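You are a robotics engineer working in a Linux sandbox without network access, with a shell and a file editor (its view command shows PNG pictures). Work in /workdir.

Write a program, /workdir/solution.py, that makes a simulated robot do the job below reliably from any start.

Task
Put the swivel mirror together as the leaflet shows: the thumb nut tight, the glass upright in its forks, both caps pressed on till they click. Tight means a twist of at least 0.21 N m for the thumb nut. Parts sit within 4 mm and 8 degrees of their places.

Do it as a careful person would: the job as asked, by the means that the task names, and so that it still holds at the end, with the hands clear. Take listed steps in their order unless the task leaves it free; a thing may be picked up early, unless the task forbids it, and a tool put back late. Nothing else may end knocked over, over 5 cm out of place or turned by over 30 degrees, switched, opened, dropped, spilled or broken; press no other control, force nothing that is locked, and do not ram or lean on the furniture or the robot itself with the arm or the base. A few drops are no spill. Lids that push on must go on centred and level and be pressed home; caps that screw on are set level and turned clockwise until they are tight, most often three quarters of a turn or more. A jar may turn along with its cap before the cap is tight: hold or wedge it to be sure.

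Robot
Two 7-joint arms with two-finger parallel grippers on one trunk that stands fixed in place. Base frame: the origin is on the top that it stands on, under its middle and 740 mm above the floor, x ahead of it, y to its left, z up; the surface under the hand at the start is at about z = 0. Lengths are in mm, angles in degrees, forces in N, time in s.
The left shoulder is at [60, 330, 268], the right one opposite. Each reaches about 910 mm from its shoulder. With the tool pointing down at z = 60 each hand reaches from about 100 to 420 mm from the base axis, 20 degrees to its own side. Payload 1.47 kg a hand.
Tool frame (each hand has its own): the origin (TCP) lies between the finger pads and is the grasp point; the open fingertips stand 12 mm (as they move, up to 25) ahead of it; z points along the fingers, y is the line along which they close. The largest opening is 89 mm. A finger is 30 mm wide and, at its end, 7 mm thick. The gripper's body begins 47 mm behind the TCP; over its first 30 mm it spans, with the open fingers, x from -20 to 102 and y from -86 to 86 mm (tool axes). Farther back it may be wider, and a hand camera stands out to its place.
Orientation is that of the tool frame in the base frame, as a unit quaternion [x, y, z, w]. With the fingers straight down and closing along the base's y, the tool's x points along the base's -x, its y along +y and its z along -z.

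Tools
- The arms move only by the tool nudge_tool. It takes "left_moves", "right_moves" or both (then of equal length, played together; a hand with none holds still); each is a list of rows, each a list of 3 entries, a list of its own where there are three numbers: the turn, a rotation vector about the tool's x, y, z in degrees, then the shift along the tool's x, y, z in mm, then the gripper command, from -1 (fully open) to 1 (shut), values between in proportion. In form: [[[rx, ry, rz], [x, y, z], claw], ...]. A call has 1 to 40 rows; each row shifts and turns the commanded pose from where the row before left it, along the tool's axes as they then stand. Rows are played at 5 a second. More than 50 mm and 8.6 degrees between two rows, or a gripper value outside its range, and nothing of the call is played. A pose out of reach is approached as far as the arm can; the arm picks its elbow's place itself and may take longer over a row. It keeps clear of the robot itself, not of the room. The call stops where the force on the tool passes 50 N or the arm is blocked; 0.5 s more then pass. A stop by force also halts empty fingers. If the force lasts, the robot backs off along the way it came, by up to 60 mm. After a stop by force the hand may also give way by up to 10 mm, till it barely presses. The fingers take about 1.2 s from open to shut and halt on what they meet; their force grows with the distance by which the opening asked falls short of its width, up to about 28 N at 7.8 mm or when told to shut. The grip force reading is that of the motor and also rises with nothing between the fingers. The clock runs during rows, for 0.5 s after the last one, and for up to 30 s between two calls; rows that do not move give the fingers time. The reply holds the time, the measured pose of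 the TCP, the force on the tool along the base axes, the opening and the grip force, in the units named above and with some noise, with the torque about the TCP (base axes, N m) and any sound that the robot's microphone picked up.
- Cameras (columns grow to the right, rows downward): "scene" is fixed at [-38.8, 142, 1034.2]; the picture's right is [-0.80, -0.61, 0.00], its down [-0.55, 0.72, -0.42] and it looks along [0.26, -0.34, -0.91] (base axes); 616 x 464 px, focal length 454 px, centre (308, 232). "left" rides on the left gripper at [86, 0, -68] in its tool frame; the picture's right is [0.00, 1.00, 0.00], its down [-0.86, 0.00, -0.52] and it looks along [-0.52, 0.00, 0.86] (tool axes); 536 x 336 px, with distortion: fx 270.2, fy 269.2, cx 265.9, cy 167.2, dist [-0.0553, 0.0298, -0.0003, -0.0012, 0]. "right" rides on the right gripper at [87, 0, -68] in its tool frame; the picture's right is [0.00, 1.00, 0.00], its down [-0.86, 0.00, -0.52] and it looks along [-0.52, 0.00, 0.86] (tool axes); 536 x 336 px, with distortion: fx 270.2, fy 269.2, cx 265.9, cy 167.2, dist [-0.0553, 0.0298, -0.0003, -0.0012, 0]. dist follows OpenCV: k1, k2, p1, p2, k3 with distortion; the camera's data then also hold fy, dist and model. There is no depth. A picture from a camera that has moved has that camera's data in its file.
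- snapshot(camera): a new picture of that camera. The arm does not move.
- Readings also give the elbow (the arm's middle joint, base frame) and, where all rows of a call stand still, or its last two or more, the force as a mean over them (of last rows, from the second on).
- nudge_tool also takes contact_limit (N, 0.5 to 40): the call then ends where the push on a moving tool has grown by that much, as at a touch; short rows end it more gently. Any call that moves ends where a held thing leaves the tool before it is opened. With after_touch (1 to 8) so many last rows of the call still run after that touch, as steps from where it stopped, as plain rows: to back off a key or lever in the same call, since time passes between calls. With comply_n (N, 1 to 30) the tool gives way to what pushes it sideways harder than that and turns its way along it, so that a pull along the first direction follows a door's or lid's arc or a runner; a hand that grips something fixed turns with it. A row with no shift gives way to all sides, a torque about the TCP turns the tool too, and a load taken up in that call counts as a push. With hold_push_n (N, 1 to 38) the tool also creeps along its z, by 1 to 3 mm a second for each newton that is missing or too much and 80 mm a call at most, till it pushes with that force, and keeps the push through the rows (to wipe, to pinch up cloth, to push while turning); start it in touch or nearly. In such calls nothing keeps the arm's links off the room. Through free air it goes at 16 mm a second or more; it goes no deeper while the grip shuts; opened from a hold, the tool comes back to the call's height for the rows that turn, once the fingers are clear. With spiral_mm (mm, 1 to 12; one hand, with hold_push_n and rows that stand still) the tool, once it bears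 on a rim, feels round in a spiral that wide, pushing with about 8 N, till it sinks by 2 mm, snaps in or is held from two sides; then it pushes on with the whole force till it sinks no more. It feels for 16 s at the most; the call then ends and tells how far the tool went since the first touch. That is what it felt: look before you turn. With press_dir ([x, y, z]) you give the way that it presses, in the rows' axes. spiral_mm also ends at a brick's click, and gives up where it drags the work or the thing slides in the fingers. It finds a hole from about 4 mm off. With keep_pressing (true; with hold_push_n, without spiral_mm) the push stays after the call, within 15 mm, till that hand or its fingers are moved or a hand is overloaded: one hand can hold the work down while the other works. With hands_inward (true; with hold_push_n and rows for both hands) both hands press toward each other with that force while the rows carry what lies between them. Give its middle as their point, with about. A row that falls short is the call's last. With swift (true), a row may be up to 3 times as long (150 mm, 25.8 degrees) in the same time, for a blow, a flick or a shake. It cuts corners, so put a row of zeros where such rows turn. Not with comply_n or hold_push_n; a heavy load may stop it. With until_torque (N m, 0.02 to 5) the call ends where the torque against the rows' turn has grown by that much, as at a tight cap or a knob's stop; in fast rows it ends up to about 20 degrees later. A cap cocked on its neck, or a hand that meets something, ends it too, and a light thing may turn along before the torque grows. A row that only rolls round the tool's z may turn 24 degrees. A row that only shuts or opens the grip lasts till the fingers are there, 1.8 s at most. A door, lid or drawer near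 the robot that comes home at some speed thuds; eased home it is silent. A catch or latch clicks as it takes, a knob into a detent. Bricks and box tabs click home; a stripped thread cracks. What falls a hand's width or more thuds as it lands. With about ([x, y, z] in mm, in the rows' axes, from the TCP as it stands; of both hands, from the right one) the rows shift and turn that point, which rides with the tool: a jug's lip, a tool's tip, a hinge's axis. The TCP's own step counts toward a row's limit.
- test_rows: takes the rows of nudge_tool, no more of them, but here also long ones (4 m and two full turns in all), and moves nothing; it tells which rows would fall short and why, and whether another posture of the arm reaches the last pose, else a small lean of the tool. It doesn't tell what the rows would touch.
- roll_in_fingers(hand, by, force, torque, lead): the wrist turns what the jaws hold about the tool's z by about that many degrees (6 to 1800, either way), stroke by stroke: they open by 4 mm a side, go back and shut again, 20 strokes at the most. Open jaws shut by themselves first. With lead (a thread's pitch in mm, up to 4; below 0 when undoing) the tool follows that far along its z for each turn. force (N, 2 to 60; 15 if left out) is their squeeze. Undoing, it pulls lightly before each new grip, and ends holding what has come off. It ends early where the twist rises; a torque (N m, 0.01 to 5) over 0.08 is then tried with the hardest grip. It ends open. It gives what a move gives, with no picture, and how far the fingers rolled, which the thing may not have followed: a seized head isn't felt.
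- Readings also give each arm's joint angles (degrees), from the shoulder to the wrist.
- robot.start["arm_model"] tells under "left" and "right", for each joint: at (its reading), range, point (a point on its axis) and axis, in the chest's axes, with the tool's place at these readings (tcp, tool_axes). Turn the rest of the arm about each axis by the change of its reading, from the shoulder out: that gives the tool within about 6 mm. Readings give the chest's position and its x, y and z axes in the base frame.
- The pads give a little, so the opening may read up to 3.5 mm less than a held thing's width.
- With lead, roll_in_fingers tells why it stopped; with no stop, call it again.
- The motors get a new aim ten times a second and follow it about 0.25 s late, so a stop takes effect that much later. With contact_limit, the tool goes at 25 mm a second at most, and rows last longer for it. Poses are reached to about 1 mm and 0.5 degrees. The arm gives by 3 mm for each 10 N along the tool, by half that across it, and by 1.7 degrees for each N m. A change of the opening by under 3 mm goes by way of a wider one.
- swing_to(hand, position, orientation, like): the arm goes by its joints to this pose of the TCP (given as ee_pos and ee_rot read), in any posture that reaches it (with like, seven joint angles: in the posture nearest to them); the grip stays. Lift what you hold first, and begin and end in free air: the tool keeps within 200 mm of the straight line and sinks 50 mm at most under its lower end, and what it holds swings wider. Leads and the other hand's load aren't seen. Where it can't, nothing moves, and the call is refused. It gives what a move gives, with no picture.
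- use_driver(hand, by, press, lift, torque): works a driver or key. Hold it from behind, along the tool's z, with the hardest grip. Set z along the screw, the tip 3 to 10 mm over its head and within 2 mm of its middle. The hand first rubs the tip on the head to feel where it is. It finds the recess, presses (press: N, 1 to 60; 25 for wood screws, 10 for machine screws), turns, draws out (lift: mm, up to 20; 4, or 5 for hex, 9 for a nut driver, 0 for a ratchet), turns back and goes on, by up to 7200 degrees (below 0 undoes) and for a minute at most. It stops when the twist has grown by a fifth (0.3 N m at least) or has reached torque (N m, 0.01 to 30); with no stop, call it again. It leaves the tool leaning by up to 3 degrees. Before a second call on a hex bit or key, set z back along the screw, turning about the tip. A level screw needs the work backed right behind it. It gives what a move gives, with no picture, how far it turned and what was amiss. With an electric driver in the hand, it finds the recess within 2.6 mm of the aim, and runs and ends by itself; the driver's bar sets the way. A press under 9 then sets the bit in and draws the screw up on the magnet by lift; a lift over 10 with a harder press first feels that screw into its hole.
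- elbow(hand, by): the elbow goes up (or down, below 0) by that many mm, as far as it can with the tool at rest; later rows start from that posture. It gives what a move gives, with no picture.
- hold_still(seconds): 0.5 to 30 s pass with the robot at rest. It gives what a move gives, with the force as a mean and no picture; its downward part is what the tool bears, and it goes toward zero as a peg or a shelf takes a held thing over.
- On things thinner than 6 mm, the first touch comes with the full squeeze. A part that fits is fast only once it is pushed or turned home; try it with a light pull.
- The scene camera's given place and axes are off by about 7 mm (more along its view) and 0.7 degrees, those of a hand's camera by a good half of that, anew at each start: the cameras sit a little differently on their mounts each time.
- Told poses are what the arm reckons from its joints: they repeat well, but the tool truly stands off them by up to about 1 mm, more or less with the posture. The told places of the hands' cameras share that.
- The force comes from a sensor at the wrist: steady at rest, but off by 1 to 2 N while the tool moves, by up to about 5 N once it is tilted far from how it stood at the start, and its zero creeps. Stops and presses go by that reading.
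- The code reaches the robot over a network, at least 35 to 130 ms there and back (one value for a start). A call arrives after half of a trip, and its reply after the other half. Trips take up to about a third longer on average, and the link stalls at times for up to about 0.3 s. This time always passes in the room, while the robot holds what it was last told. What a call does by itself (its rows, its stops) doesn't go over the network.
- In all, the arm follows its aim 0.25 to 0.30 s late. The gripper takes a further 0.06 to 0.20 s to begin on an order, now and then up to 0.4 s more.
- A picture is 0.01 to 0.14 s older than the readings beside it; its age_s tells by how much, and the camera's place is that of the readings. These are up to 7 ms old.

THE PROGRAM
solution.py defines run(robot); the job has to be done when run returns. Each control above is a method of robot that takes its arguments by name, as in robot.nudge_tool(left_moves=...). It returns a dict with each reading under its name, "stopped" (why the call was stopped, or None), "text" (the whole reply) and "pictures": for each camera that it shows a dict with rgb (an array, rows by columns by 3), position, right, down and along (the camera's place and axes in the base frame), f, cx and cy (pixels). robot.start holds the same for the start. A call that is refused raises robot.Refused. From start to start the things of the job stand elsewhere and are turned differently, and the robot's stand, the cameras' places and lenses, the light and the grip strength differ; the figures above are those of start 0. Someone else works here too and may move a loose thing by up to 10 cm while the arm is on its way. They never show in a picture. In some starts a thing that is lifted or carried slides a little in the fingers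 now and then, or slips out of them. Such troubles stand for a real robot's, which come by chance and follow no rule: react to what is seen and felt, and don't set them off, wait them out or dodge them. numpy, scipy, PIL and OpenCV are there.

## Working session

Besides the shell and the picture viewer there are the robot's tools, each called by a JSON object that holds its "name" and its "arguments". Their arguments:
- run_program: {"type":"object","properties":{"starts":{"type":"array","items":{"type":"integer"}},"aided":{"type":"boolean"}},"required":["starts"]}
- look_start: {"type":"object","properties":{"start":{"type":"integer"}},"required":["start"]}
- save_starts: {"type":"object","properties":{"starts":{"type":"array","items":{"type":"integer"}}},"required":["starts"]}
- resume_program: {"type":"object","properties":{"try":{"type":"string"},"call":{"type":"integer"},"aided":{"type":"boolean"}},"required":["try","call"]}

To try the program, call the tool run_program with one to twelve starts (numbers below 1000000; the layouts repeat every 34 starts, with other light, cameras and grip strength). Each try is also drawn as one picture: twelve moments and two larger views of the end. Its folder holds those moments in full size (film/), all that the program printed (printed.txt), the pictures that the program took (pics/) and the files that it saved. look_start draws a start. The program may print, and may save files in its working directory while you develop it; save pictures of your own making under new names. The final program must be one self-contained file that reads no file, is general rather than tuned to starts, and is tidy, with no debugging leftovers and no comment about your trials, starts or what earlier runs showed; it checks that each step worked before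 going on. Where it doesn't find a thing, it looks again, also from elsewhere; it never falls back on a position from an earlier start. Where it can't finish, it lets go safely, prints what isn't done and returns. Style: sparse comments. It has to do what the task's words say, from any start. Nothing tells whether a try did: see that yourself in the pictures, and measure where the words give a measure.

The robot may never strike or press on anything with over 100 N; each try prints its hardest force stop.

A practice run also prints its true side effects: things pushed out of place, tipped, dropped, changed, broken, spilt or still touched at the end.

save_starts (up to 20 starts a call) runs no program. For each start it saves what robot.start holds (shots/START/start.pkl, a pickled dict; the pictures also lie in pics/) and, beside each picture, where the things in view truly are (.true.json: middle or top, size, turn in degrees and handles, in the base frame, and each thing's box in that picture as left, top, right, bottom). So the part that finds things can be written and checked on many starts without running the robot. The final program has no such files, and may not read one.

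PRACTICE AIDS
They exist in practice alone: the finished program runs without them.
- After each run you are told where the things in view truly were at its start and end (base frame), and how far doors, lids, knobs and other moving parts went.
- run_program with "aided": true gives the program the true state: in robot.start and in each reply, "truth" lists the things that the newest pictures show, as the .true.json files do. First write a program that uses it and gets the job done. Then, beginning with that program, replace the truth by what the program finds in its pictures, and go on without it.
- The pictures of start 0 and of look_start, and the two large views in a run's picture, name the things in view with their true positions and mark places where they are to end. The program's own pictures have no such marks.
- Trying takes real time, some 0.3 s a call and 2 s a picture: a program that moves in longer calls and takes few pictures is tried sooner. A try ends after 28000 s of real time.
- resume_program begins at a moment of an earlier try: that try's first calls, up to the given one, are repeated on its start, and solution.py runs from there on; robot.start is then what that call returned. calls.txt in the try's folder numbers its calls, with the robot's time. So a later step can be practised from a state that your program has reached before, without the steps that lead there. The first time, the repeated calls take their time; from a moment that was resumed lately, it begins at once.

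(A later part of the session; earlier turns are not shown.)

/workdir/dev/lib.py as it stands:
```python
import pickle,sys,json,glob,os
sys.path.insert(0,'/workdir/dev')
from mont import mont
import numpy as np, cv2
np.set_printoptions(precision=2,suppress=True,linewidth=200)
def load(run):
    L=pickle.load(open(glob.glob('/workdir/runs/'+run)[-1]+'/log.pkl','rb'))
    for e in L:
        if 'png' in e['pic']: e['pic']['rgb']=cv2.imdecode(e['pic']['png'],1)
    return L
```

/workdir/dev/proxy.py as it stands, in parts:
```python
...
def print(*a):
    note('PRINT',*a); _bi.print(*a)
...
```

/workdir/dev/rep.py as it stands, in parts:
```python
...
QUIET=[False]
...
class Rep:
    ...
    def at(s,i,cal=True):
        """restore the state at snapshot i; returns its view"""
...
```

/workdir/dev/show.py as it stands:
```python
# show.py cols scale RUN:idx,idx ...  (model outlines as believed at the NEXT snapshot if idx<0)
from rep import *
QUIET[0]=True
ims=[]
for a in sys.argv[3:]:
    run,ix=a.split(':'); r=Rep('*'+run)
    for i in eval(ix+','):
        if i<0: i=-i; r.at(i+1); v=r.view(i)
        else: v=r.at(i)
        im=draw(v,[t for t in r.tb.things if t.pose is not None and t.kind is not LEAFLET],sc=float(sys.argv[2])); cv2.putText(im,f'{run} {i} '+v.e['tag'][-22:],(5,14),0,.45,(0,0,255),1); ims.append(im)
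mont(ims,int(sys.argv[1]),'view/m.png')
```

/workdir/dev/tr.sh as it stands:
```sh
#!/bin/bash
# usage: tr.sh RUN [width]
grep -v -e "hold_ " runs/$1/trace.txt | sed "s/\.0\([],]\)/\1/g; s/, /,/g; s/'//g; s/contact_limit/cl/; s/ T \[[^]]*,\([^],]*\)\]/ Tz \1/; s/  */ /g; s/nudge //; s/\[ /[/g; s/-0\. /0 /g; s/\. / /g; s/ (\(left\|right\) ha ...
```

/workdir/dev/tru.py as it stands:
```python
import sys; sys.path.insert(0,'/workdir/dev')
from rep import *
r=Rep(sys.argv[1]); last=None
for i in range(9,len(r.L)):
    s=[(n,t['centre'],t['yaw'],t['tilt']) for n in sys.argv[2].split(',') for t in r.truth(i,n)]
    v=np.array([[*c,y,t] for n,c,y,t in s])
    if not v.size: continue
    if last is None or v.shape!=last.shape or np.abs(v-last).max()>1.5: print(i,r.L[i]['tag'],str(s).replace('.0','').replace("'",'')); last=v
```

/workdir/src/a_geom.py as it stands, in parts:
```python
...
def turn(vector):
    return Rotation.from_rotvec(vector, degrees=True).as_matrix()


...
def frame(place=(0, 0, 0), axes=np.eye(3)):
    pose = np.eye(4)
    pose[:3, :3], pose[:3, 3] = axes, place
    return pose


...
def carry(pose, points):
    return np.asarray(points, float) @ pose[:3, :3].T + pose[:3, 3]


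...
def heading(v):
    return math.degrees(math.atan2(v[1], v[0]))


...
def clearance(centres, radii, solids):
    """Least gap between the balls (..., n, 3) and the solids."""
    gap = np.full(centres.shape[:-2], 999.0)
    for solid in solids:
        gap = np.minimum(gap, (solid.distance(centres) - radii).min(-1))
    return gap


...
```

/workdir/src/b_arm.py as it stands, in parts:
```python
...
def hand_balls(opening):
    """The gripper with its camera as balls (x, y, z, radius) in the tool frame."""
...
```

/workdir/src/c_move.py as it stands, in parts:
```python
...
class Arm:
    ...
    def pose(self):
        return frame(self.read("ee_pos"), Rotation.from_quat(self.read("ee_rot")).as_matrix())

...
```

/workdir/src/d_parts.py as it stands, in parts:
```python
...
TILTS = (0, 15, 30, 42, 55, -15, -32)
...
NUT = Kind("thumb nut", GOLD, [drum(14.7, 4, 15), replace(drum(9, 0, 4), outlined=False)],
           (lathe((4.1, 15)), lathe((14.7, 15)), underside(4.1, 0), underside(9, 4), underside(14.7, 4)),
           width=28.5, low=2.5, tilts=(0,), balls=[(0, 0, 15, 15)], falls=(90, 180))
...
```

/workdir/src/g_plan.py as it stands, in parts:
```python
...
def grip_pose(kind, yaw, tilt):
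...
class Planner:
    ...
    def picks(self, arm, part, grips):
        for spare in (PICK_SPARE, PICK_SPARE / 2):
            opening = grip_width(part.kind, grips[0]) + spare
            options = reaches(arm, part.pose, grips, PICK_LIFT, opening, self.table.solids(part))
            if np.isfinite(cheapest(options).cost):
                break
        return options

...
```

{"name": "run_program", "arguments": {"starts": [189,182,170,171,174,179,181,184,190,166,159,160], "aided": true}}

```text
start 189: the program ran to its end; ended at 823 s after 423 calls; force stops 0; side effects: none; picture: runs/025_start189/film.png
truly, at the start (base frame, mm): mirror foot middle [280.0, 171.0, 62.0], turned 155.0 degrees; trinket dish middle [382.0, 422.0, 9.0], turned 159.0 degrees; stem sleeve middle [273.0, 416.0, 30.0], turned -167.0 degrees; cross bar middle [223.0, 574.0, 8.0], turned -142.0 degrees; fork post middle [222.0, 32.0, 61.0], turned -92.0 degrees; fork post middle [219.0, -32.0, 61.0], turned -92.0 degrees; round mirror middle [531.0, -26.0, 64.0], turned -63.0 degrees; thumb nut middle [146.0, 264.0, 8.0], turned 60.0 degrees; post cap middle [350.0, 11.0, 11.0], turned 140.0 degrees; post cap middle [417.0, -29.0, 11.0], turned -25.0 degrees; leaflet middle [609.0, 315.0, 133.0], turned -82.0 degrees; mirror holder middle [531.0, -26.0, 15.0], turned -63.0 degrees; post holder middle [220.0, 0.0, 9.0], turned -92.0 degrees; clipboard middle [630.0, -280.0, 9.0], turned -96.0 degrees
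truly, at the end (base frame, mm): mirror foot middle [281.0, 171.0, 62.0], turned 155.0 degrees; trinket dish middle [281.0, 170.0, 27.0], turned 115.0 degrees; stem sleeve middle [281.0, 170.0, 66.0], turned 134.0 degrees; cross bar middle [281.0, 170.0, 104.0], turned 99.0 degrees; fork post middle [269.0, 243.0, 154.0], turned -81.0 degrees; fork post middle [293.0, 97.0, 154.0], turned -81.0 degrees; round mirror middle [281.0, 170.0, 194.0], turned -81.0 degrees; thumb nut middle [281.0, 171.0, 119.0], turned -58.0 degrees; post cap middle [293.0, 97.0, 214.0], turned 0.0 degrees; post cap middle [269.0, 243.0, 214.0], turned 36.0 degrees; post holder middle [220.0, 1.0, 9.0], turned -92.0 degrees; leaflet middle [609.0, 315.0, 133.0], turned -82.0 degrees
the left arm has no clear way
the thumb nut is not where it was
The mirror is put together.

start 182: the program ran to its end; ended at 693 s after 400 calls; force stops 0; side effects: none; picture: runs/025_start182/film.png
truly, at the start (base frame, mm): mirror foot middle [305.0, -276.0, 62.0], turned -143.0 degrees; stem sleeve middle [381.0, -99.0, 30.0], turned 48.0 degrees; cross bar middle [267.0, 43.0, 8.0], turned -141.0 degrees; fork post middle [443.0, -369.0, 61.0], turned -35.0 degrees; fork post middle [495.0, -405.0, 61.0], turned -35.0 degrees; round mirror middle [605.0, -331.0, 64.0], turned -60.0 degrees; thumb nut middle [144.0, -223.0, 8.0], turned 114.0 degrees; post cap middle [450.0, -192.0, 11.0], turned 68.0 degrees; post cap middle [664.0, -496.0, 11.0], turned -76.0 degrees; post holder middle [469.0, -387.0, 9.0], turned -35.0 degrees; leaflet middle [651.0, 33.0, 133.0], turned -43.0 degrees; mirror holder middle [605.0, -331.0, 15.0], turned -60.0 degrees
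truly, at the end (base frame, mm): mirror foot middle [308.0, -273.0, 62.0], turned -149.0 degrees; trinket dish middle [308.0, -272.0, 27.0], turned 141.0 degrees; stem sleeve middle [308.0, -273.0, 66.0], turned 26.0 degrees; cross bar middle [309.0, -272.0, 104.0], turned -166.0 degrees; fork post middle [237.0, -290.0, 154.0], turned 13.0 degrees; fork post middle [380.0, -255.0, 154.0], turned 14.0 degrees; round mirror middle [308.0, -272.0, 194.0], turned 14.0 degrees; thumb nut middle [308.0, -273.0, 119.0], turned -86.0 degrees; post cap middle [380.0, -255.0, 214.0], turned 176.0 degrees; post cap middle [237.0, -290.0, 214.0], turned -50.0 degrees; post holder middle [468.0, -386.0, 9.0], turned -35.0 degrees
The mirror is put together.

start 170: the program ran to its end; ended at 648 s after 378 calls; force stops 0; side effects: none; picture: runs/025_start170/film.png
truly, at the start (base frame, mm): mirror foot middle [203.0, -139.0, 62.0], turned -161.0 degrees; stem sleeve middle [77.0, -95.0, 30.0], turned 19.0 degrees; cross bar middle [378.0, -71.0, 8.0], turned -124.0 degrees; fork post middle [207.0, -341.0, 61.0], turned -97.0 degrees; fork post middle [199.0, -404.0, 61.0], turned -97.0 degrees; round mirror middle [347.0, -440.0, 64.0], turned -83.0 degrees; post cap middle [205.0, -263.0, 11.0], turned 102.0 degrees; post cap middle [415.0, -367.0, 11.0], turned -47.0 degrees; leaflet middle [604.0, -66.0, 133.0], turned -86.0 degrees; mirror holder middle [348.0, -440.0, 15.0], turned -83.0 degrees; post holder middle [203.0, -373.0, 9.0], turned -97.0 degrees; clipboard middle [580.0, -630.0, 9.0], turned -96.0 degrees
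truly, at the end (base frame, mm): mirror foot middle [201.0, -139.0, 62.0], turned -163.0 degrees; trinket dish middle [201.0, -139.0, 27.0], turned 38.0 degrees; stem sleeve middle [201.0, -140.0, 66.0], turned -15.0 degrees; cross bar middle [201.0, -139.0, 104.0], turned -142.0 degrees; fork post middle [259.0, -94.0, 154.0], turned 38.0 degrees; fork post middle [143.0, -185.0, 154.0], turned 38.0 degrees; round mirror middle [201.0, -139.0, 194.0], turned 38.0 degrees; thumb nut middle [201.0, -139.0, 119.0], turned 25.0 degrees; post cap middle [143.0, -185.0, 214.0], turned 107.0 degrees; post cap middle [259.0, -94.0, 214.0], turned -2.0 degrees; post holder middle [203.0, -373.0, 9.0], turned -97.0 degrees
the fingers didn't get round the thumb nut
The mirror is put together.

start 171: the program ran to its end; ended at 1121 s after 378 calls; force stops 0; side effects: none; picture: runs/025_start171/film.png
truly, at the start (base frame, mm): mirror foot middle [470.0, -102.0, 62.0], turned 56.0 degrees; trinket dish middle [255.0, -143.0, 9.0], turned 87.0 degrees; stem sleeve middle [145.0, -207.0, 30.0], turned 164.0 degrees; cross bar middle [293.0, 34.0, 8.0], turned 67.0 degrees; fork post middle [657.0, 30.0, 61.0], turned -31.0 degrees; fork post middle [712.0, -3.0, 61.0], turned -31.0 degrees; round mirror middle [612.0, 135.0, 64.0], turned 9.0 degrees; thumb nut middle [103.0, 43.0, 8.0], turned -14.0 degrees; post cap middle [870.0, -37.0, 11.0], turned 178.0 degrees; post cap middle [591.0, -170.0, 11.0], turned -58.0 degrees; leaflet middle [425.0, 320.0, 133.0], turned -5.0 degrees; mirror holder middle [613.0, 135.0, 15.0], turned 9.0 degrees; post holder middle [685.0, 13.0, 9.0], turned -31.0 degrees
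truly, at the end (base frame, mm): mirror foot middle [469.0, -102.0, 62.0], turned 57.0 degrees; trinket dish middle [470.0, -102.0, 27.0], turned 113.0 degrees; stem sleeve middle [469.0, -102.0, 66.0], turned -8.0 degrees; cross bar middle [469.0, -102.0, 104.0], turned -8.0 degrees; fork post middle [657.0, 30.0, 61.0], turned -31.0 degrees; fork post middle [712.0, -3.0, 61.0], turned -31.0 degrees; round mirror middle [612.0, 135.0, 64.0], turned 9.0 degrees; thumb nut middle [500.0, -117.0, 30.0], turned -8.0 degrees; post cap middle [870.0, -37.0, 11.0], turned 178.0 degrees; post cap middle [591.0, -170.0, 11.0], turned -58.0 degrees; post holder middle [685.0, 13.0, 9.0], turned -31.0 degrees; mirror holder middle [613.0, 135.0, 15.0], turned 9.0 degrees; leaflet middle [425.0, 320.0, 133.0], turned -5.0 degrees
the cross bar slipped out of the right hand
the thumb nut slipped out of the right hand
the thumb nut can't be brought to its place
the thumb nut can't be brought to its place
the thumb nut can't be brought to its place
the thumb nut is nowhere to be seen
the thumb nut can't be brought to its place
the thumb nut can't be brought to its place
Not done: fit the thumb nut; tighten the thumb nut; fit the post; fit the post; fit the glass; set the glass upright; fit the cap; fit the cap; see that the glass is still upright

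start 174: the program ran to its end; ended at 1198 s after 589 calls; force stops 0; side effects: model cap on the floor; picture: runs/025_start174/film.png
truly, at the start (base frame, mm): mirror foot middle [315.0, -275.0, 62.0], turned 43.0 degrees; trinket dish middle [207.0, -86.0, 9.0], turned -2.0 degrees; stem sleeve middle [192.0, -184.0, 30.0], turned 135.0 degrees; cross bar middle [281.0, 88.0, 8.0], turned 129.0 degrees; fork post middle [179.0, -338.0, 61.0], turned -91.0 degrees; fork post middle [179.0, -402.0, 61.0], turned -91.0 degrees; round mirror middle [380.0, -492.0, 64.0], turned -90.0 degrees; thumb nut middle [9.0, 94.0, 8.0], turned -60.0 degrees; post cap middle [211.0, -519.0, 11.0], turned -11.0 degrees; post cap middle [97.0, -437.0, 11.0], turned 158.0 degrees; leaflet middle [553.0, -337.0, 133.0], turned -100.0 degrees
truly, at the end (base frame, mm): mirror foot middle [314.0, -275.0, 62.0], turned 40.0 degrees; trinket dish middle [314.0, -275.0, 27.0], turned -19.0 degrees; stem sleeve middle [314.0, -275.0, 66.0], turned 140.0 degrees; cross bar middle [313.0, -274.0, 104.0], turned 157.0 degrees; fork post middle [245.0, -245.0, 154.0], turned -23.0 degrees; fork post middle [382.0, -303.0, 154.0], turned 157.0 degrees; round mirror middle [314.0, -274.0, 194.0], turned -23.0 degrees; thumb nut middle [314.0, -275.0, 119.0], turned -129.0 degrees; post cap middle [382.0, -303.0, 214.0], turned 14.0 degrees; post cap middle [725.0, -1157.0, -728.0], turned -23.0 degrees; leaflet middle [553.0, -337.0, 133.0], turned -100.0 degrees; mirror holder middle [379.0, -492.0, 15.0], turned -90.0 degrees
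the dish slipped out of the left hand
the dish doesn't go in
the thumb nut slipped out of the right hand
the cap slipped out of the right hand
the cap is nowhere to be seen
the cap is nowhere to be seen
Not done: fit the cap; see that the glass is still upright

start 179: the program ran to its end; ended at 658 s after 432 calls; force stops 0; side effects: none; picture: runs/025_start179/film.png
truly, at the start (base frame, mm): mirror foot middle [254.0, 254.0, 62.0], turned 37.0 degrees; trinket dish middle [186.0, 600.0, 9.0], turned 4.0 degrees; stem sleeve middle [431.0, 367.0, 30.0], turned 149.0 degrees; cross bar middle [342.0, 520.0, 8.0], turned 87.0 degrees; fork post middle [298.0, 72.0, 61.0], turned -96.0 degrees; fork post middle [292.0, 8.0, 61.0], turned -96.0 degrees; round mirror middle [455.0, -53.0, 64.0], turned -64.0 degrees; thumb nut middle [183.0, 466.0, 8.0], turned -50.0 degrees; post cap middle [312.0, -273.0, 11.0], turned -66.0 degrees; post cap middle [374.0, 18.0, 11.0], turned -7.0 degrees; mirror holder middle [456.0, -53.0, 15.0], turned -64.0 degrees; leaflet middle [657.0, 114.0, 133.0], turned -90.0 degrees; post holder middle [295.0, 40.0, 9.0], turned -96.0 degrees; clipboard middle [630.0, -280.0, 9.0], turned -96.0 degrees
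truly, at the end (base frame, mm): mirror foot middle [252.0, 256.0, 62.0], turned 32.0 degrees; trinket dish middle [252.0, 255.0, 27.0], turned 105.0 degrees; stem sleeve middle [252.0, 255.0, 66.0], turned -8.0 degrees; cross bar middle [253.0, 255.0, 104.0], turned -85.0 degrees; fork post middle [247.0, 329.0, 154.0], turned -85.0 degrees; fork post middle [259.0, 181.0, 154.0], turned -85.0 degrees; round mirror middle [253.0, 256.0, 194.0], turned -85.0 degrees; thumb nut middle [252.0, 256.0, 119.0], turned 18.0 degrees; post cap middle [247.0, 329.0, 214.0], turned 82.0 degrees; post cap middle [259.0, 181.0, 214.0], turned -41.0 degrees; post holder middle [295.0, 40.0, 9.0], turned -96.0 degrees
The mirror is put together.

start 181: the program ran to its end; ended at 731 s after 436 calls; force stops 0; side effects: none; picture: runs/025_start181/film.png
truly, at the start (base frame, mm): mirror foot middle [337.0, -2.0, 62.0], turned -135.0 degrees; trinket dish middle [232.0, -270.0, 9.0], turned 166.0 degrees; stem sleeve middle [339.0, -192.0, 30.0], turned -19.0 degrees; fork post middle [421.0, -393.0, 61.0], turned -36.0 degrees; fork post middle [473.0, -430.0, 61.0], turned -36.0 degrees; round mirror middle [537.0, -251.0, 64.0], turned -74.0 degrees; thumb nut middle [72.0, 87.0, 8.0], turned -177.0 degrees; post cap middle [629.0, -194.0, 11.0], turned -116.0 degrees; post cap middle [534.0, -487.0, 11.0], turned -118.0 degrees; leaflet middle [605.0, 60.0, 133.0], turned -46.0 degrees; post holder middle [447.0, -412.0, 9.0], turned -36.0 degrees; mirror holder middle [537.0, -252.0, 15.0], turned -74.0 degrees
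truly, at the end (base frame, mm): mirror foot middle [340.0, -11.0, 62.0], turned -137.0 degrees; trinket dish middle [339.0, -11.0, 27.0], turned 176.0 degrees; stem sleeve middle [340.0, -11.0, 66.0], turned -4.0 degrees; cross bar middle [340.0, -10.0, 104.0], turned 58.0 degrees; fork post middle [300.0, -72.0, 154.0], turned 57.0 degrees; fork post middle [380.0, 52.0, 154.0], turned 58.0 degrees; round mirror middle [340.0, -10.0, 194.0], turned 58.0 degrees; thumb nut middle [340.0, -11.0, 119.0], turned -5.0 degrees; post cap middle [380.0, 53.0, 214.0], turned -78.0 degrees; post cap middle [300.0, -72.0, 214.0], turned 137.0 degrees; leaflet middle [605.0, 60.0, 133.0], turned -46.0 degrees
the dish is not where it was
the dish doesn't go in
The mirror is put together.

start 184: the program ran to its end; ended at 668 s after 385 calls; force stops 0; side effects: none; picture: runs/025_start184/film.png
truly, at the start (base frame, mm): mirror foot middle [216.0, -79.0, 62.0], turned 75.0 degrees; trinket dish middle [291.0, 454.0, 9.0], turned 60.0 degrees; stem sleeve middle [203.0, 240.0, 30.0], turned 2.0 degrees; cross bar middle [238.0, 101.0, 8.0], turned 87.0 degrees; fork post middle [241.0, -205.0, 61.0], turned -68.0 degrees; fork post middle [265.0, -265.0, 61.0], turned -68.0 degrees; round mirror middle [355.0, -300.0, 64.0], turned -91.0 degrees; thumb nut middle [410.0, 90.0, 8.0], turned 74.0 degrees; post cap middle [300.0, -393.0, 11.0], turned 136.0 degrees; post cap middle [123.0, -208.0, 11.0], turned -20.0 degrees; leaflet middle [579.0, -122.0, 133.0], turned -87.0 degrees; mirror holder middle [355.0, -301.0, 15.0], turned -91.0 degrees; clipboard middle [580.0, -530.0, 9.0], turned -96.0 degrees; post holder middle [253.0,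 -235.0, 9.0], turned -68.0 degrees
truly, at the end (base frame, mm): mirror foot middle [210.0, -74.0, 62.0], turned 69.0 degrees; trinket dish middle [210.0, -73.0, 27.0], turned -102.0 degrees; stem sleeve middle [210.0, -73.0, 66.0], turned -28.0 degrees; cross bar middle [210.0, -74.0, 104.0], turned 155.0 degrees; fork post middle [143.0, -42.0, 154.0], turned -25.0 degrees; fork post middle [277.0, -105.0, 154.0], turned -25.0 degrees; round mirror middle [211.0, -74.0, 194.0], turned 155.0 degrees; thumb nut middle [210.0, -74.0, 119.0], turned -177.0 degrees; post cap middle [143.0, -42.0, 214.0], turned -74.0 degrees; post cap middle [277.0, -105.0, 214.0], turned 27.0 degrees; post holder middle [253.0, -235.0, 9.0], turned -68.0 degrees; mirror holder middle [354.0, -301.0, 15.0], turned -91.0 degrees
The mirror is put together.

start 190: the program ran to its end; ended at 723 s after 413 calls; force stops 0; side effects: none; picture: runs/025_start190/film.png
truly, at the start (base frame, mm): mirror foot middle [354.0, 184.0, 62.0], turned 105.0 degrees; trinket dish middle [249.0, 480.0, 9.0], turned 77.0 degrees; stem sleeve middle [507.0, 215.0, 30.0], turned -86.0 degrees; cross bar middle [425.0, 550.0, 8.0], turned 49.0 degrees; fork post middle [139.0, 125.0, 61.0], turned -60.0 degrees; fork post middle [171.0, 70.0, 61.0], turned -60.0 degrees; round mirror middle [453.0, -33.0, 64.0], turned -87.0 degrees; post cap middle [465.0, 135.0, 11.0], turned -160.0 degrees; post cap middle [252.0, -39.0, 11.0], turned -5.0 degrees; mirror holder middle [453.0, -34.0, 15.0], turned -87.0 degrees; leaflet middle [652.0, 231.0, 133.0], turned -92.0 degrees; post holder middle [155.0, 97.0, 9.0], turned -60.0 degrees; clipboard middle [630.0, -280.0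, 9.0], turned -96.0 degrees
truly, at the end (base frame, mm): mirror foot middle [353.0, 185.0, 62.0], turned 103.0 degrees; trinket dish middle [353.0, 185.0, 27.0], turned 27.0 degrees; cross bar middle [353.0, 184.0, 104.0], turned 38.0 degrees; fork post middle [295.0, 138.0, 154.0], turned -142.0 degrees; fork post middle [411.0, 230.0, 154.0], turned 38.0 degrees; round mirror middle [353.0, 184.0, 194.0], turned 38.0 degrees; thumb nut middle [353.0, 185.0, 119.0], turned 168.0 degrees; post cap middle [411.0, 230.0, 214.0], turned -170.0 degrees; post cap middle [295.0, 138.0, 214.0], turned 164.0 degrees; leaflet middle [652.0, 231.0, 133.0], turned -92.0 degrees; post holder middle [155.0, 97.0, 9.0], turned -60.0 degrees; mirror holder middle [453.0, -33.0, 15.0], turned -87.0 degrees
the left arm took another posture
The mirror is put together.

start 166: the program ran to its end; ended at 777 s after 440 calls; force stops 0; side effects: none; picture: runs/025_start166/film.png
truly, at the start (base frame, mm): mirror foot middle [511.0, -26.0, 62.0], turned -32.0 degrees; trinket dish middle [174.0, -215.0, 9.0], turned 63.0 degrees; stem sleeve middle [304.0, 10.0, 30.0], turned 67.0 degrees; cross bar middle [333.0, 94.0, 8.0], turned 177.0 degrees; fork post middle [659.0, -140.0, 61.0], turned 17.0 degrees; fork post middle [720.0, -121.0, 61.0], turned 17.0 degrees; round mirror middle [717.0, 31.0, 64.0], turned 10.0 degrees; thumb nut middle [304.0, -83.0, 8.0], turned 66.0 degrees; post cap middle [524.0, 93.0, 11.0], turned 100.0 degrees; post cap middle [847.0, -87.0, 11.0], turned -18.0 degrees; post holder middle [689.0, -130.0, 9.0], turned 17.0 degrees; leaflet middle [653.0, 293.0, 133.0], turned 16.0 degrees
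truly, at the end (base frame, mm): mirror foot middle [513.0, -29.0, 62.0], turned -40.0 degrees; trinket dish middle [512.0, -29.0, 27.0], turned -69.0 degrees; stem sleeve middle [513.0, -28.0, 66.0], turned 29.0 degrees; cross bar middle [512.0, -29.0, 104.0], turned 152.0 degrees; fork post middle [447.0, 6.0, 154.0], turned -27.0 degrees; fork post middle [578.0, -63.0, 154.0], turned -28.0 degrees; round mirror middle [512.0, -29.0, 194.0], turned -28.0 degrees; thumb nut middle [513.0, -29.0, 119.0], turned 40.0 degrees; post cap middle [578.0, -63.0, 214.0], turned 104.0 degrees; post cap middle [446.0, 6.0, 214.0], turned 140.0 degrees; post holder middle [689.0, -130.0, 9.0], turned 17.0 degrees; mirror holder middle [717.0, 31.0, 15.0], turned 10.0 degrees; leaflet middle [654.0, 293.0, 133.0], turned 16.0 degrees
the cap is not where it was
The mirror is put together.

start 159: the program ran to its end; ended at 672 s after 407 calls; force stops 0; side effects: none; picture: runs/025_start159/film.png
truly, at the start (base frame, mm): mirror foot middle [407.0, -80.0, 62.0], turned -173.0 degrees; trinket dish middle [181.0, 16.0, 9.0], turned -86.0 degrees; cross bar middle [386.0, -234.0, 8.0], turned -176.0 degrees; fork post middle [216.0, -214.0, 61.0], turned -119.0 degrees; fork post middle [185.0, -270.0, 61.0], turned -119.0 degrees; round mirror middle [399.0, -389.0, 64.0], turned -95.0 degrees; thumb nut middle [400.0, 196.0, 8.0], turned 155.0 degrees; post cap middle [505.0, -311.0, 11.0], turned 129.0 degrees; post cap middle [341.0, -600.0, 11.0], turned -24.0 degrees; leaflet middle [669.0, -29.0, 133.0], turned -85.0 degrees; mirror holder middle [399.0, -389.0, 15.0], turned -95.0 degrees; post holder middle [200.0, -242.0, 9.0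], turned -119.0 degrees
truly, at the end (base frame, mm): mirror foot middle [407.0, -80.0, 62.0], turned -173.0 degrees; trinket dish middle [407.0, -80.0, 27.0], turned 141.0 degrees; stem sleeve middle [407.0, -80.0, 66.0], turned 130.0 degrees; cross bar middle [408.0, -81.0, 104.0], turned -161.0 degrees; fork post middle [338.0, -105.0, 154.0], turned 19.0 degrees; fork post middle [478.0, -56.0, 154.0], turned 19.0 degrees; round mirror middle [409.0, -80.0, 194.0], turned 19.0 degrees; thumb nut middle [407.0, -80.0, 119.0], turned -67.0 degrees; post cap middle [338.0, -105.0, 214.0], turned -42.0 degrees; post cap middle [478.0, -56.0, 214.0], turned 36.0 degrees; leaflet middle [669.0, -29.0, 133.0], turned -85.0 degrees; post holder middle [200.0, -242.0, 9.0], turned -119.0 degrees
the thumb nut slipped out of the right hand
The mirror is put together.

start 160: the program ran to its end; ended at 752 s after 430 calls; force stops 0; side effects: none; picture: runs/025_start160/film.png
truly, at the start (base frame, mm): mirror foot middle [394.0, -233.0, 62.0], turned 103.0 degrees; trinket dish middle [181.0, -261.0, 9.0], turned 79.0 degrees; stem sleeve middle [270.0, 166.0, 30.0], turned -82.0 degrees; cross bar middle [440.0, 98.0, 8.0], turned -73.0 degrees; fork post middle [274.0, -377.0, 61.0], turned -79.0 degrees; fork post middle [285.0, -440.0, 61.0], turned -79.0 degrees; round mirror middle [379.0, -442.0, 64.0], turned -104.0 degrees; thumb nut middle [207.0, -106.0, 8.0], turned -17.0 degrees; post cap middle [328.0, -569.0, 11.0], turned -81.0 degrees; post cap middle [278.0, -286.0, 11.0], turned 66.0 degrees; leaflet middle [637.0, -172.0, 133.0], turned -89.0 degrees
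truly, at the end (base frame, mm): mirror foot middle [394.0, -233.0, 62.0], turned 100.0 degrees; trinket dish middle [394.0, -233.0, 27.0], turned 73.0 degrees; stem sleeve middle [394.0, -234.0, 66.0], turned -128.0 degrees; cross bar middle [394.0, -233.0, 104.0], turned -103.0 degrees; fork post middle [411.0, -161.0, 154.0], turned -103.0 degrees; fork post middle [378.0, -305.0, 154.0], turned -102.0 degrees; round mirror middle [395.0, -232.0, 194.0], turned 77.0 degrees; thumb nut middle [394.0, -233.0, 119.0], turned 134.0 degrees; post cap middle [378.0, -305.0, 214.0], turned -148.0 degrees; post cap middle [411.0, -161.0, 214.0], turned -150.0 degrees; leaflet middle [637.0, -172.0, 133.0], turned -89.0 degrees; mirror holder middle [378.0, -443.0, 15.0], turned -105.0 degrees; post holder middle [279.0, -408.0, 9.0], turned -79.0 degrees
the cross bar slipped out of the left hand
the cross bar is not where it was
The mirror is put together.
```

```bash
cd /workdir; export OMP_NUM_THREADS=1; for r in runs/02[3-5]_* runs/019_*; do dev/tr.sh $(basename $r) 150 | grep -B3 "slipped out" | grep -v -e SNAP -e '^--' | cut -c1-135 | sed "s/ F \[.*op/ op/; s/dq [0-9]* q \[[^]]*\]//"; done; python3 dev/tru.py 025_start171 "thumb nut,cross bar" | tail -12;  grep -e "found again" -e PRINT runs/025_start171/trace.txt | tail -22
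```

```text
#43 71/93 swing r make_way/follow/swing  [310.5,-263.1,470.3] op 89.00 
#44 73/97 swing l travel/follow/swing  [186.6,-153.1,194.8] op 24.00 
#45 75/98 swing l travel/follow/swing  [203.8,-189.9,212.5] op 0.00 STOP st
PRINT the dish slipped out of the left hand
#240 432/710 r back_out/rise/line [198.7,-323,156.8] op 16.00 
#241 435/715 swing r travel/follow/swing  [320.1,-330,239.7] op
PRINT the post slipped out of the right hand
#37 58/69 l grip/open_to/stay [387.8,-42.4,33.7] op 23.20 
#40 60/74 l back_out/rise/line [387.2,-42.4,93.1] op 0.00 
PRINT the dish slipped out of the left hand
#41 63/79 swing r make_way/follow/swing  [510.4,-330.3,349.9] op 88.90 
#42 66/83 swing l follow/swing/swing  [297.7,-135,178.3] op 16.00 
#43 67/84 swing l follow/swing/swing  [296.7,-135.2,180.5] opped: 
PRINT the dish slipped out of the left hand
#168 279/414 r back_out/rise/line [193.5,-58.5,86.9] op 30.00 
#169 281/417 swing r travel/follow/swing  [378.5,-11.6,240.3] op 0.00 heard: thud
PRINT the thumb nut slipped out of the right hand
#129 224/346 r grip/open_to/stay [398.4,196.5,27.7] op 29.60 
#132 227/351 r back_out/rise/line [398.7,196.9,86.4] op 0.00 STOP row 6: the held thing left the tool
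PRINT the thumb nut slipped out of the right hand
#102 185/282 l back_out/rise/line [440,98,87.9] op 22.00 
#103 186/284 swing l travel/follow/swing  [440,97.8,138.1] op 18.50 heard: thud
#104 187/286 swing l travel/follow/swing  [444.7,76.4,142.4] opped: 
PRINT the cross bar slipped out of the left hand
#102 177/257 r grip/open_to/stay [292.6,33.5,26] op 22.00 
#105 181/264 r back_out/rise/line [293,33.6,88.6] op 0.00 STOP row 7: the held thing left the tool
PRINT the cross bar slipped out of the right hand
#183 348/647 r back_out/rise/line [409.4,70.2,86.1] op 27.60 
#184 349/650 swing r travel/follow/swing  [409.1,69.7,136.4] op 27.60 
#185 351/653 swing r travel/follow/swing  [469.9,-102.9,180.9] opped: th
PRINT the thumb nut slipped out of the right hand
#38 57/75 l grip/open_to/stay [206.2,-81.1,33.9] op 22.30 
#41 60/80 l back_out/rise/line [205.9,-80.7,94.9] op 2.40 
PRINT the dish slipped out of the left hand
#190 341/709 swing r follow/swing/swing  [201.6,76.9,182.7] op 29.50 
#191 342/711 swing r follow/swing/swing  [377.1,-12,239.9] op 29.50 
#192 344/713 swing r travel/follow/swing  [329.8,-89.8,61.7] op 29.20 
PRINT the thumb nut slipped out of the right hand
#441 749/1411 r back_out/rise/line [98.6,-439.3,90.7] op 22.80 
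#442 751/1413 swing r travel/follow/swing  [235.6,-633.5,350.5] op 22.80 
#443 753/1416 swing r travel/follow/swing  [270.8,-682.1,69.2] opped:
PRINT the cap slipped out of the right hand
#158 314/436 r grip/open_to/stay [271.4,196,26.6] op 29.50 
#161 318/441 r back_out/rise/line [270.9,195.7,86.2] op 0.00 STOP row 6: the held thing left the tool
PRINT the thumb nut slipped out of the right hand
9 #33 pick/reach_for [(thumb nut, [103, 43, 8], -14, 0), (cross bar, [293, 34, 8], 67, 0)]
23 #110 seek/peer [(thumb nut, [103, 43, 8], -14, 0), (cross bar, [288, 36, 8], 75, 0)]
29 #136 deliver/measure_seat [(thumb nut, [103, 43, 8], -14, 0), (cross bar, [469, -102, 160], 20, 0)]
30 #147 deliver/confirm [(thumb nut, [103, 43, 8], -14, 0), (cross bar, [470, -102, 104], 20, 0)]
33 #159 pick/note_grip [(thumb nut, [103, 43, 8], -22, 0), (cross bar, [470, -102, 104], 20, 0)]
34 #165 deliver/measure_seat [(thumb nut, [409, 70, 40], -157, 0), (cross bar, [470, -102, 104], 20, 0)]
35 #175 pick/reach_for [(thumb nut, [409, 71, 8], -157, 0), (cross bar, [470, -102, 104], 20, 0)]
38 #190 seek/peer [(thumb nut, [500, -117, 30], -8, 0), (cross bar, [469, -102, 104], -8, 0)]
found again thumb nut [ 500.56 -116.57   31.96] 0.80/0 0.80/0 0.76/1 0.76/2
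PRINT the thumb nut can't be brought to its place
found again thumb nut [ 500.09 -116.32   30.25] 0.60/0 0.59/0
found again thumb nut [ 500.58 -116.64   31.47] 0.81/0 0.81/0 0.78/2 0.75/1 0.65/90 0.65/90
found again thumb nut [ 500.59 -116.28   31.91] 0.80/0 0.79/0 0.76/1 0.76/1
PRINT the thumb nut can't be brought to its place
found again thumb nut [ 500.37 -116.12   30.81] 0.58/0
found again thumb nut [ 500.54 -116.21   30.7 ] 0.76/0 0.74/1 0.66/180 0.61/90
found again thumb nut [ 499.99 -115.85   31.02] 0.77/0 0.73/2 0.70/90 0.70/90 0.67/90 0.67/90
found again thumb nut [ 500.   -115.68   31.08] 0.88/0 0.75/1 0.75/180 0.72/178 0.71/90 0.67/90
found again thumb nut [ 500.2  -116.71   30.61] 0.78/0 0.78/0 0.73/0 0.73/1 0.64/180 0.61/180
found again thumb nut [ 500.5  -118.82   29.52] 0.83/0 0.72/1 0.67/179 0.66/180 0.60/90 0.59/90
PRINT the thumb nut is nowhere to be seen
found again thumb nut [ 500.17 -116.28   30.26] 0.62/0 0.60/0 0.58/1
found again thumb nut [ 499.84 -117.21   30.21] 0.59/0
found again thumb nut [ 500.3  -117.03   30.71] 0.65/0 0.62/0 0.60/2 0.59/2
PRINT the thumb nut can't be brought to its place
found again thumb nut [ 499.01 -122.08   35.04] 0.68/90 0.68/90 0.68/90 0.64/90 0.64/90 0.64/90
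found again thumb nut [ 500.37 -116.11   31.28] 0.84/0 0.84/0 0.81/0 0.80/1 0.69/180 0.62/180
found again thumb nut [ 500.42 -116.42   31.7 ] 0.67/0 0.66/0 0.63/1 0.61/0
PRINT the thumb nut can't be brought to its place
PRINT Not done: fit the thumb nut; tighten the thumb nut; fit the post; fit the post; fit the glass; set the glass upright; fit the cap; fit the cap; see that the glass is still upright
```

```bash
cd /workdir && export OMP_NUM_THREADS=1; cat > dev/t29.py <<'EOF'
from rep import *
QUIET[0]=True
r=Rep('025_start171'); r.at(41); tb=r.tb; pl=r.j.planner; nut=tb.nut
print(nut.pose[:3,3], tb.foot.pose[:3,3],heading(tb.bar.pose[:3,0]))
for yaw in (20,-8,60,90):
  tb.bar.pose=frame(tb.bar.pose[:3,3],turn(Z*yaw)); print('bar',yaw)
  for arm in r.rig.arms:
   for tilt in TILTS:
    grips=[grip_pose(NUT,y,tilt) for y in NUT.yaws]
    o=pl.picks(arm,nut,grips)
    l=[(round(heading((nut.pose@x.grip)[:3,0])),round(x.cost)) for x in o if np.isfinite(x.cost)]
    if l: print(arm.name,tilt,l)
for tilt in TILTS:
  best=[]
  for y in NUT.yaws:
    G=nut.pose@grip_pose(NUT,y,tilt); b=hand_balls(38.5); c=carry(G,b[:,:3])
    g=[clearance(c,b[:,3],t.solids) for t in (tb.foot,tb.dish,tb.sleeve)]
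    best.append((min(g).round(1),round(heading(G[:3,0])),np.round(g,1)))
  print(tilt,sorted(best,key=lambda b:-b[0])[:3])
EOF
python3 dev/t29.py; python3 dev/show.py 3 1 025_start171:38,39,40,41,42,43
```

```text
[ 469.9 -102.9    0. ] [ 470.49 -102.93   -0.25] 19.80891718448517
bar 20
bar -8
bar 60
bar 90
0 [(np.float64(-17.0), 0, array([-16.3,  -2.6, -17. ])), (np.float64(-17.0), 180, array([-16.3,  -2.6, -17. ])), (np.float64(-17.1), 165, array([-16.4,  -2.6, -17.1]))]
15 [(np.float64(-8.4), 0, array([-8.4, -4.6, -8.3])), (np.float64(-8.4), 15, array([-8.4, -4.6, -8.4])), (np.float64(-8.4), -15, array([-8.4, -4.6, -8.4]))]
30 [(np.float64(-8.2), 0, array([-8.2, -5.2,  6.6])), (np.float64(-8.2), 15, array([-8.2, -5.2,  6.5])), (np.float64(-8.2), 30, array([-8.2, -5.2,  6.4]))]
42 [(np.float64(-7.3), 0, array([-7.3, -4.3,  8.2])), (np.float64(-7.3), 15, array([-7.3, -4.3,  8. ])), (np.float64(-7.3), 30, array([-7.3, -4.3,  7.9]))]
55 [(np.float64(-8.9), 0, array([-8.9, -7.4,  8.1])), (np.float64(-8.9), 15, array([-8.9, -7.4,  7.9])), (np.float64(-8.9), 30, array([-8.9, -7.4,  7.8]))]
-15 [(np.float64(-8.4), 165, array([-8.4, -4.6, -8.4])), (np.float64(-8.4), 180, array([-8.4, -4.6, -8.3])), (np.float64(-8.4), -165, array([-8.4, -4.6, -8.4]))]
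-32 [(np.float64(-7.8), 0, array([-7.8, -5.7,  8. ])), (np.float64(-7.8), 15, array([-7.8, -5.7,  8. ])), (np.float64(-7.8), 30, array([-7.8, -5.7,  8. ]))]
```

View /workdir/view/m.png

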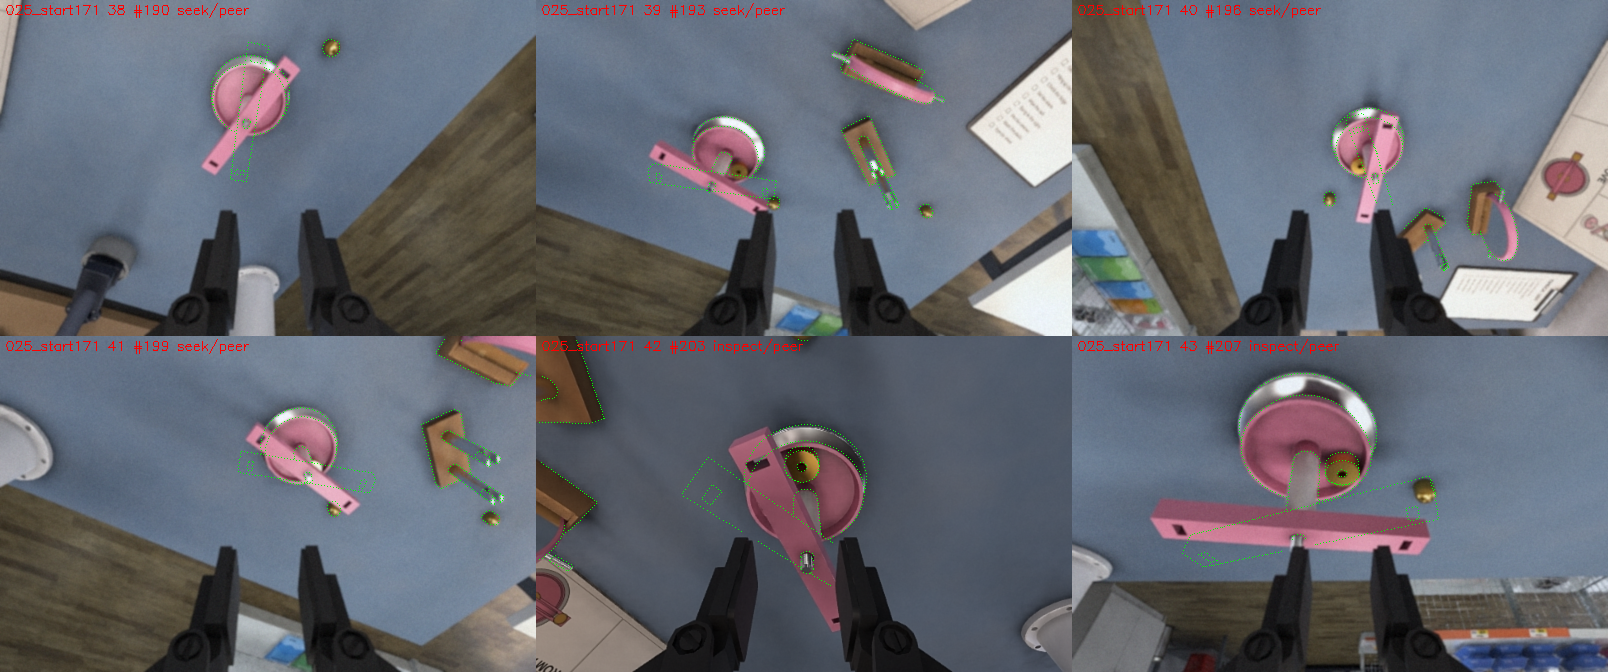

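```bash
cd /workdir && export OMP_NUM_THREADS=1; sed -i 's/r.at(41)/r.at(43)/' dev/t29.py; python3 dev/t29.py | sed 's/np.float64//g; s/array//g'
```

```text
[ 500.21 -116.09   21.35] [ 470.49 -102.93   -0.25] 19.80891718448517
bar 20
bar -8
bar 60
bar 90
0 [((-3.3), -1, ([ 2.2, -3.3,  6. ])), ((-3.3), 179, ([ 4.7, -3.3,  6. ])), ((-3.6), -46, ([ 1.8, -3.6,  6.5]))]
15 [((-1.6), 149, ([ 7. , -1.6, 10.3])), ((-2.0), 164, ([ 7. , -2. ,  9.5])), ((-4.5), -166, ([ 2. , -4.5, -2.8]))]
30 [((-0.0), 149, ([ 7.4, -0. ,  8.5])), ((-0.0), 164, ([ 7.4, -0. ,  7.6])), ((-1.6), 134, ([ 7.4, -1.6,  0.9]))]
42 [((-1.0), 149, ([ 7.6, -1. ,  9.8])), ((-1.0), 164, ([ 7.6, -1. ,  9. ])), ((-1.1), 134, ([ 7.6, -1.1,  2.5]))]
55 [((1.8), -31, ([7.4, 1.8, 2.5])), ((1.8), -16, ([7.4, 1.8, 2.3])), ((-2.1), 149, ([ 7.4, -2.1, 11.9]))]
-15 [((-1.6), -31, ([ 7. , -1.6, 10.3])), ((-2.0), -16, ([ 7. , -2. ,  9.5])), ((-4.5), 14, ([ 2. , -4.5, -2.8]))]
-32 [((-0.1), -31, ([ 7.5, -0.1,  8.7])), ((-0.1), -16, ([ 7.5, -0.1,  7.8])), ((-1.5), -46, ([ 7.5, -1.5,  1.1]))]
```

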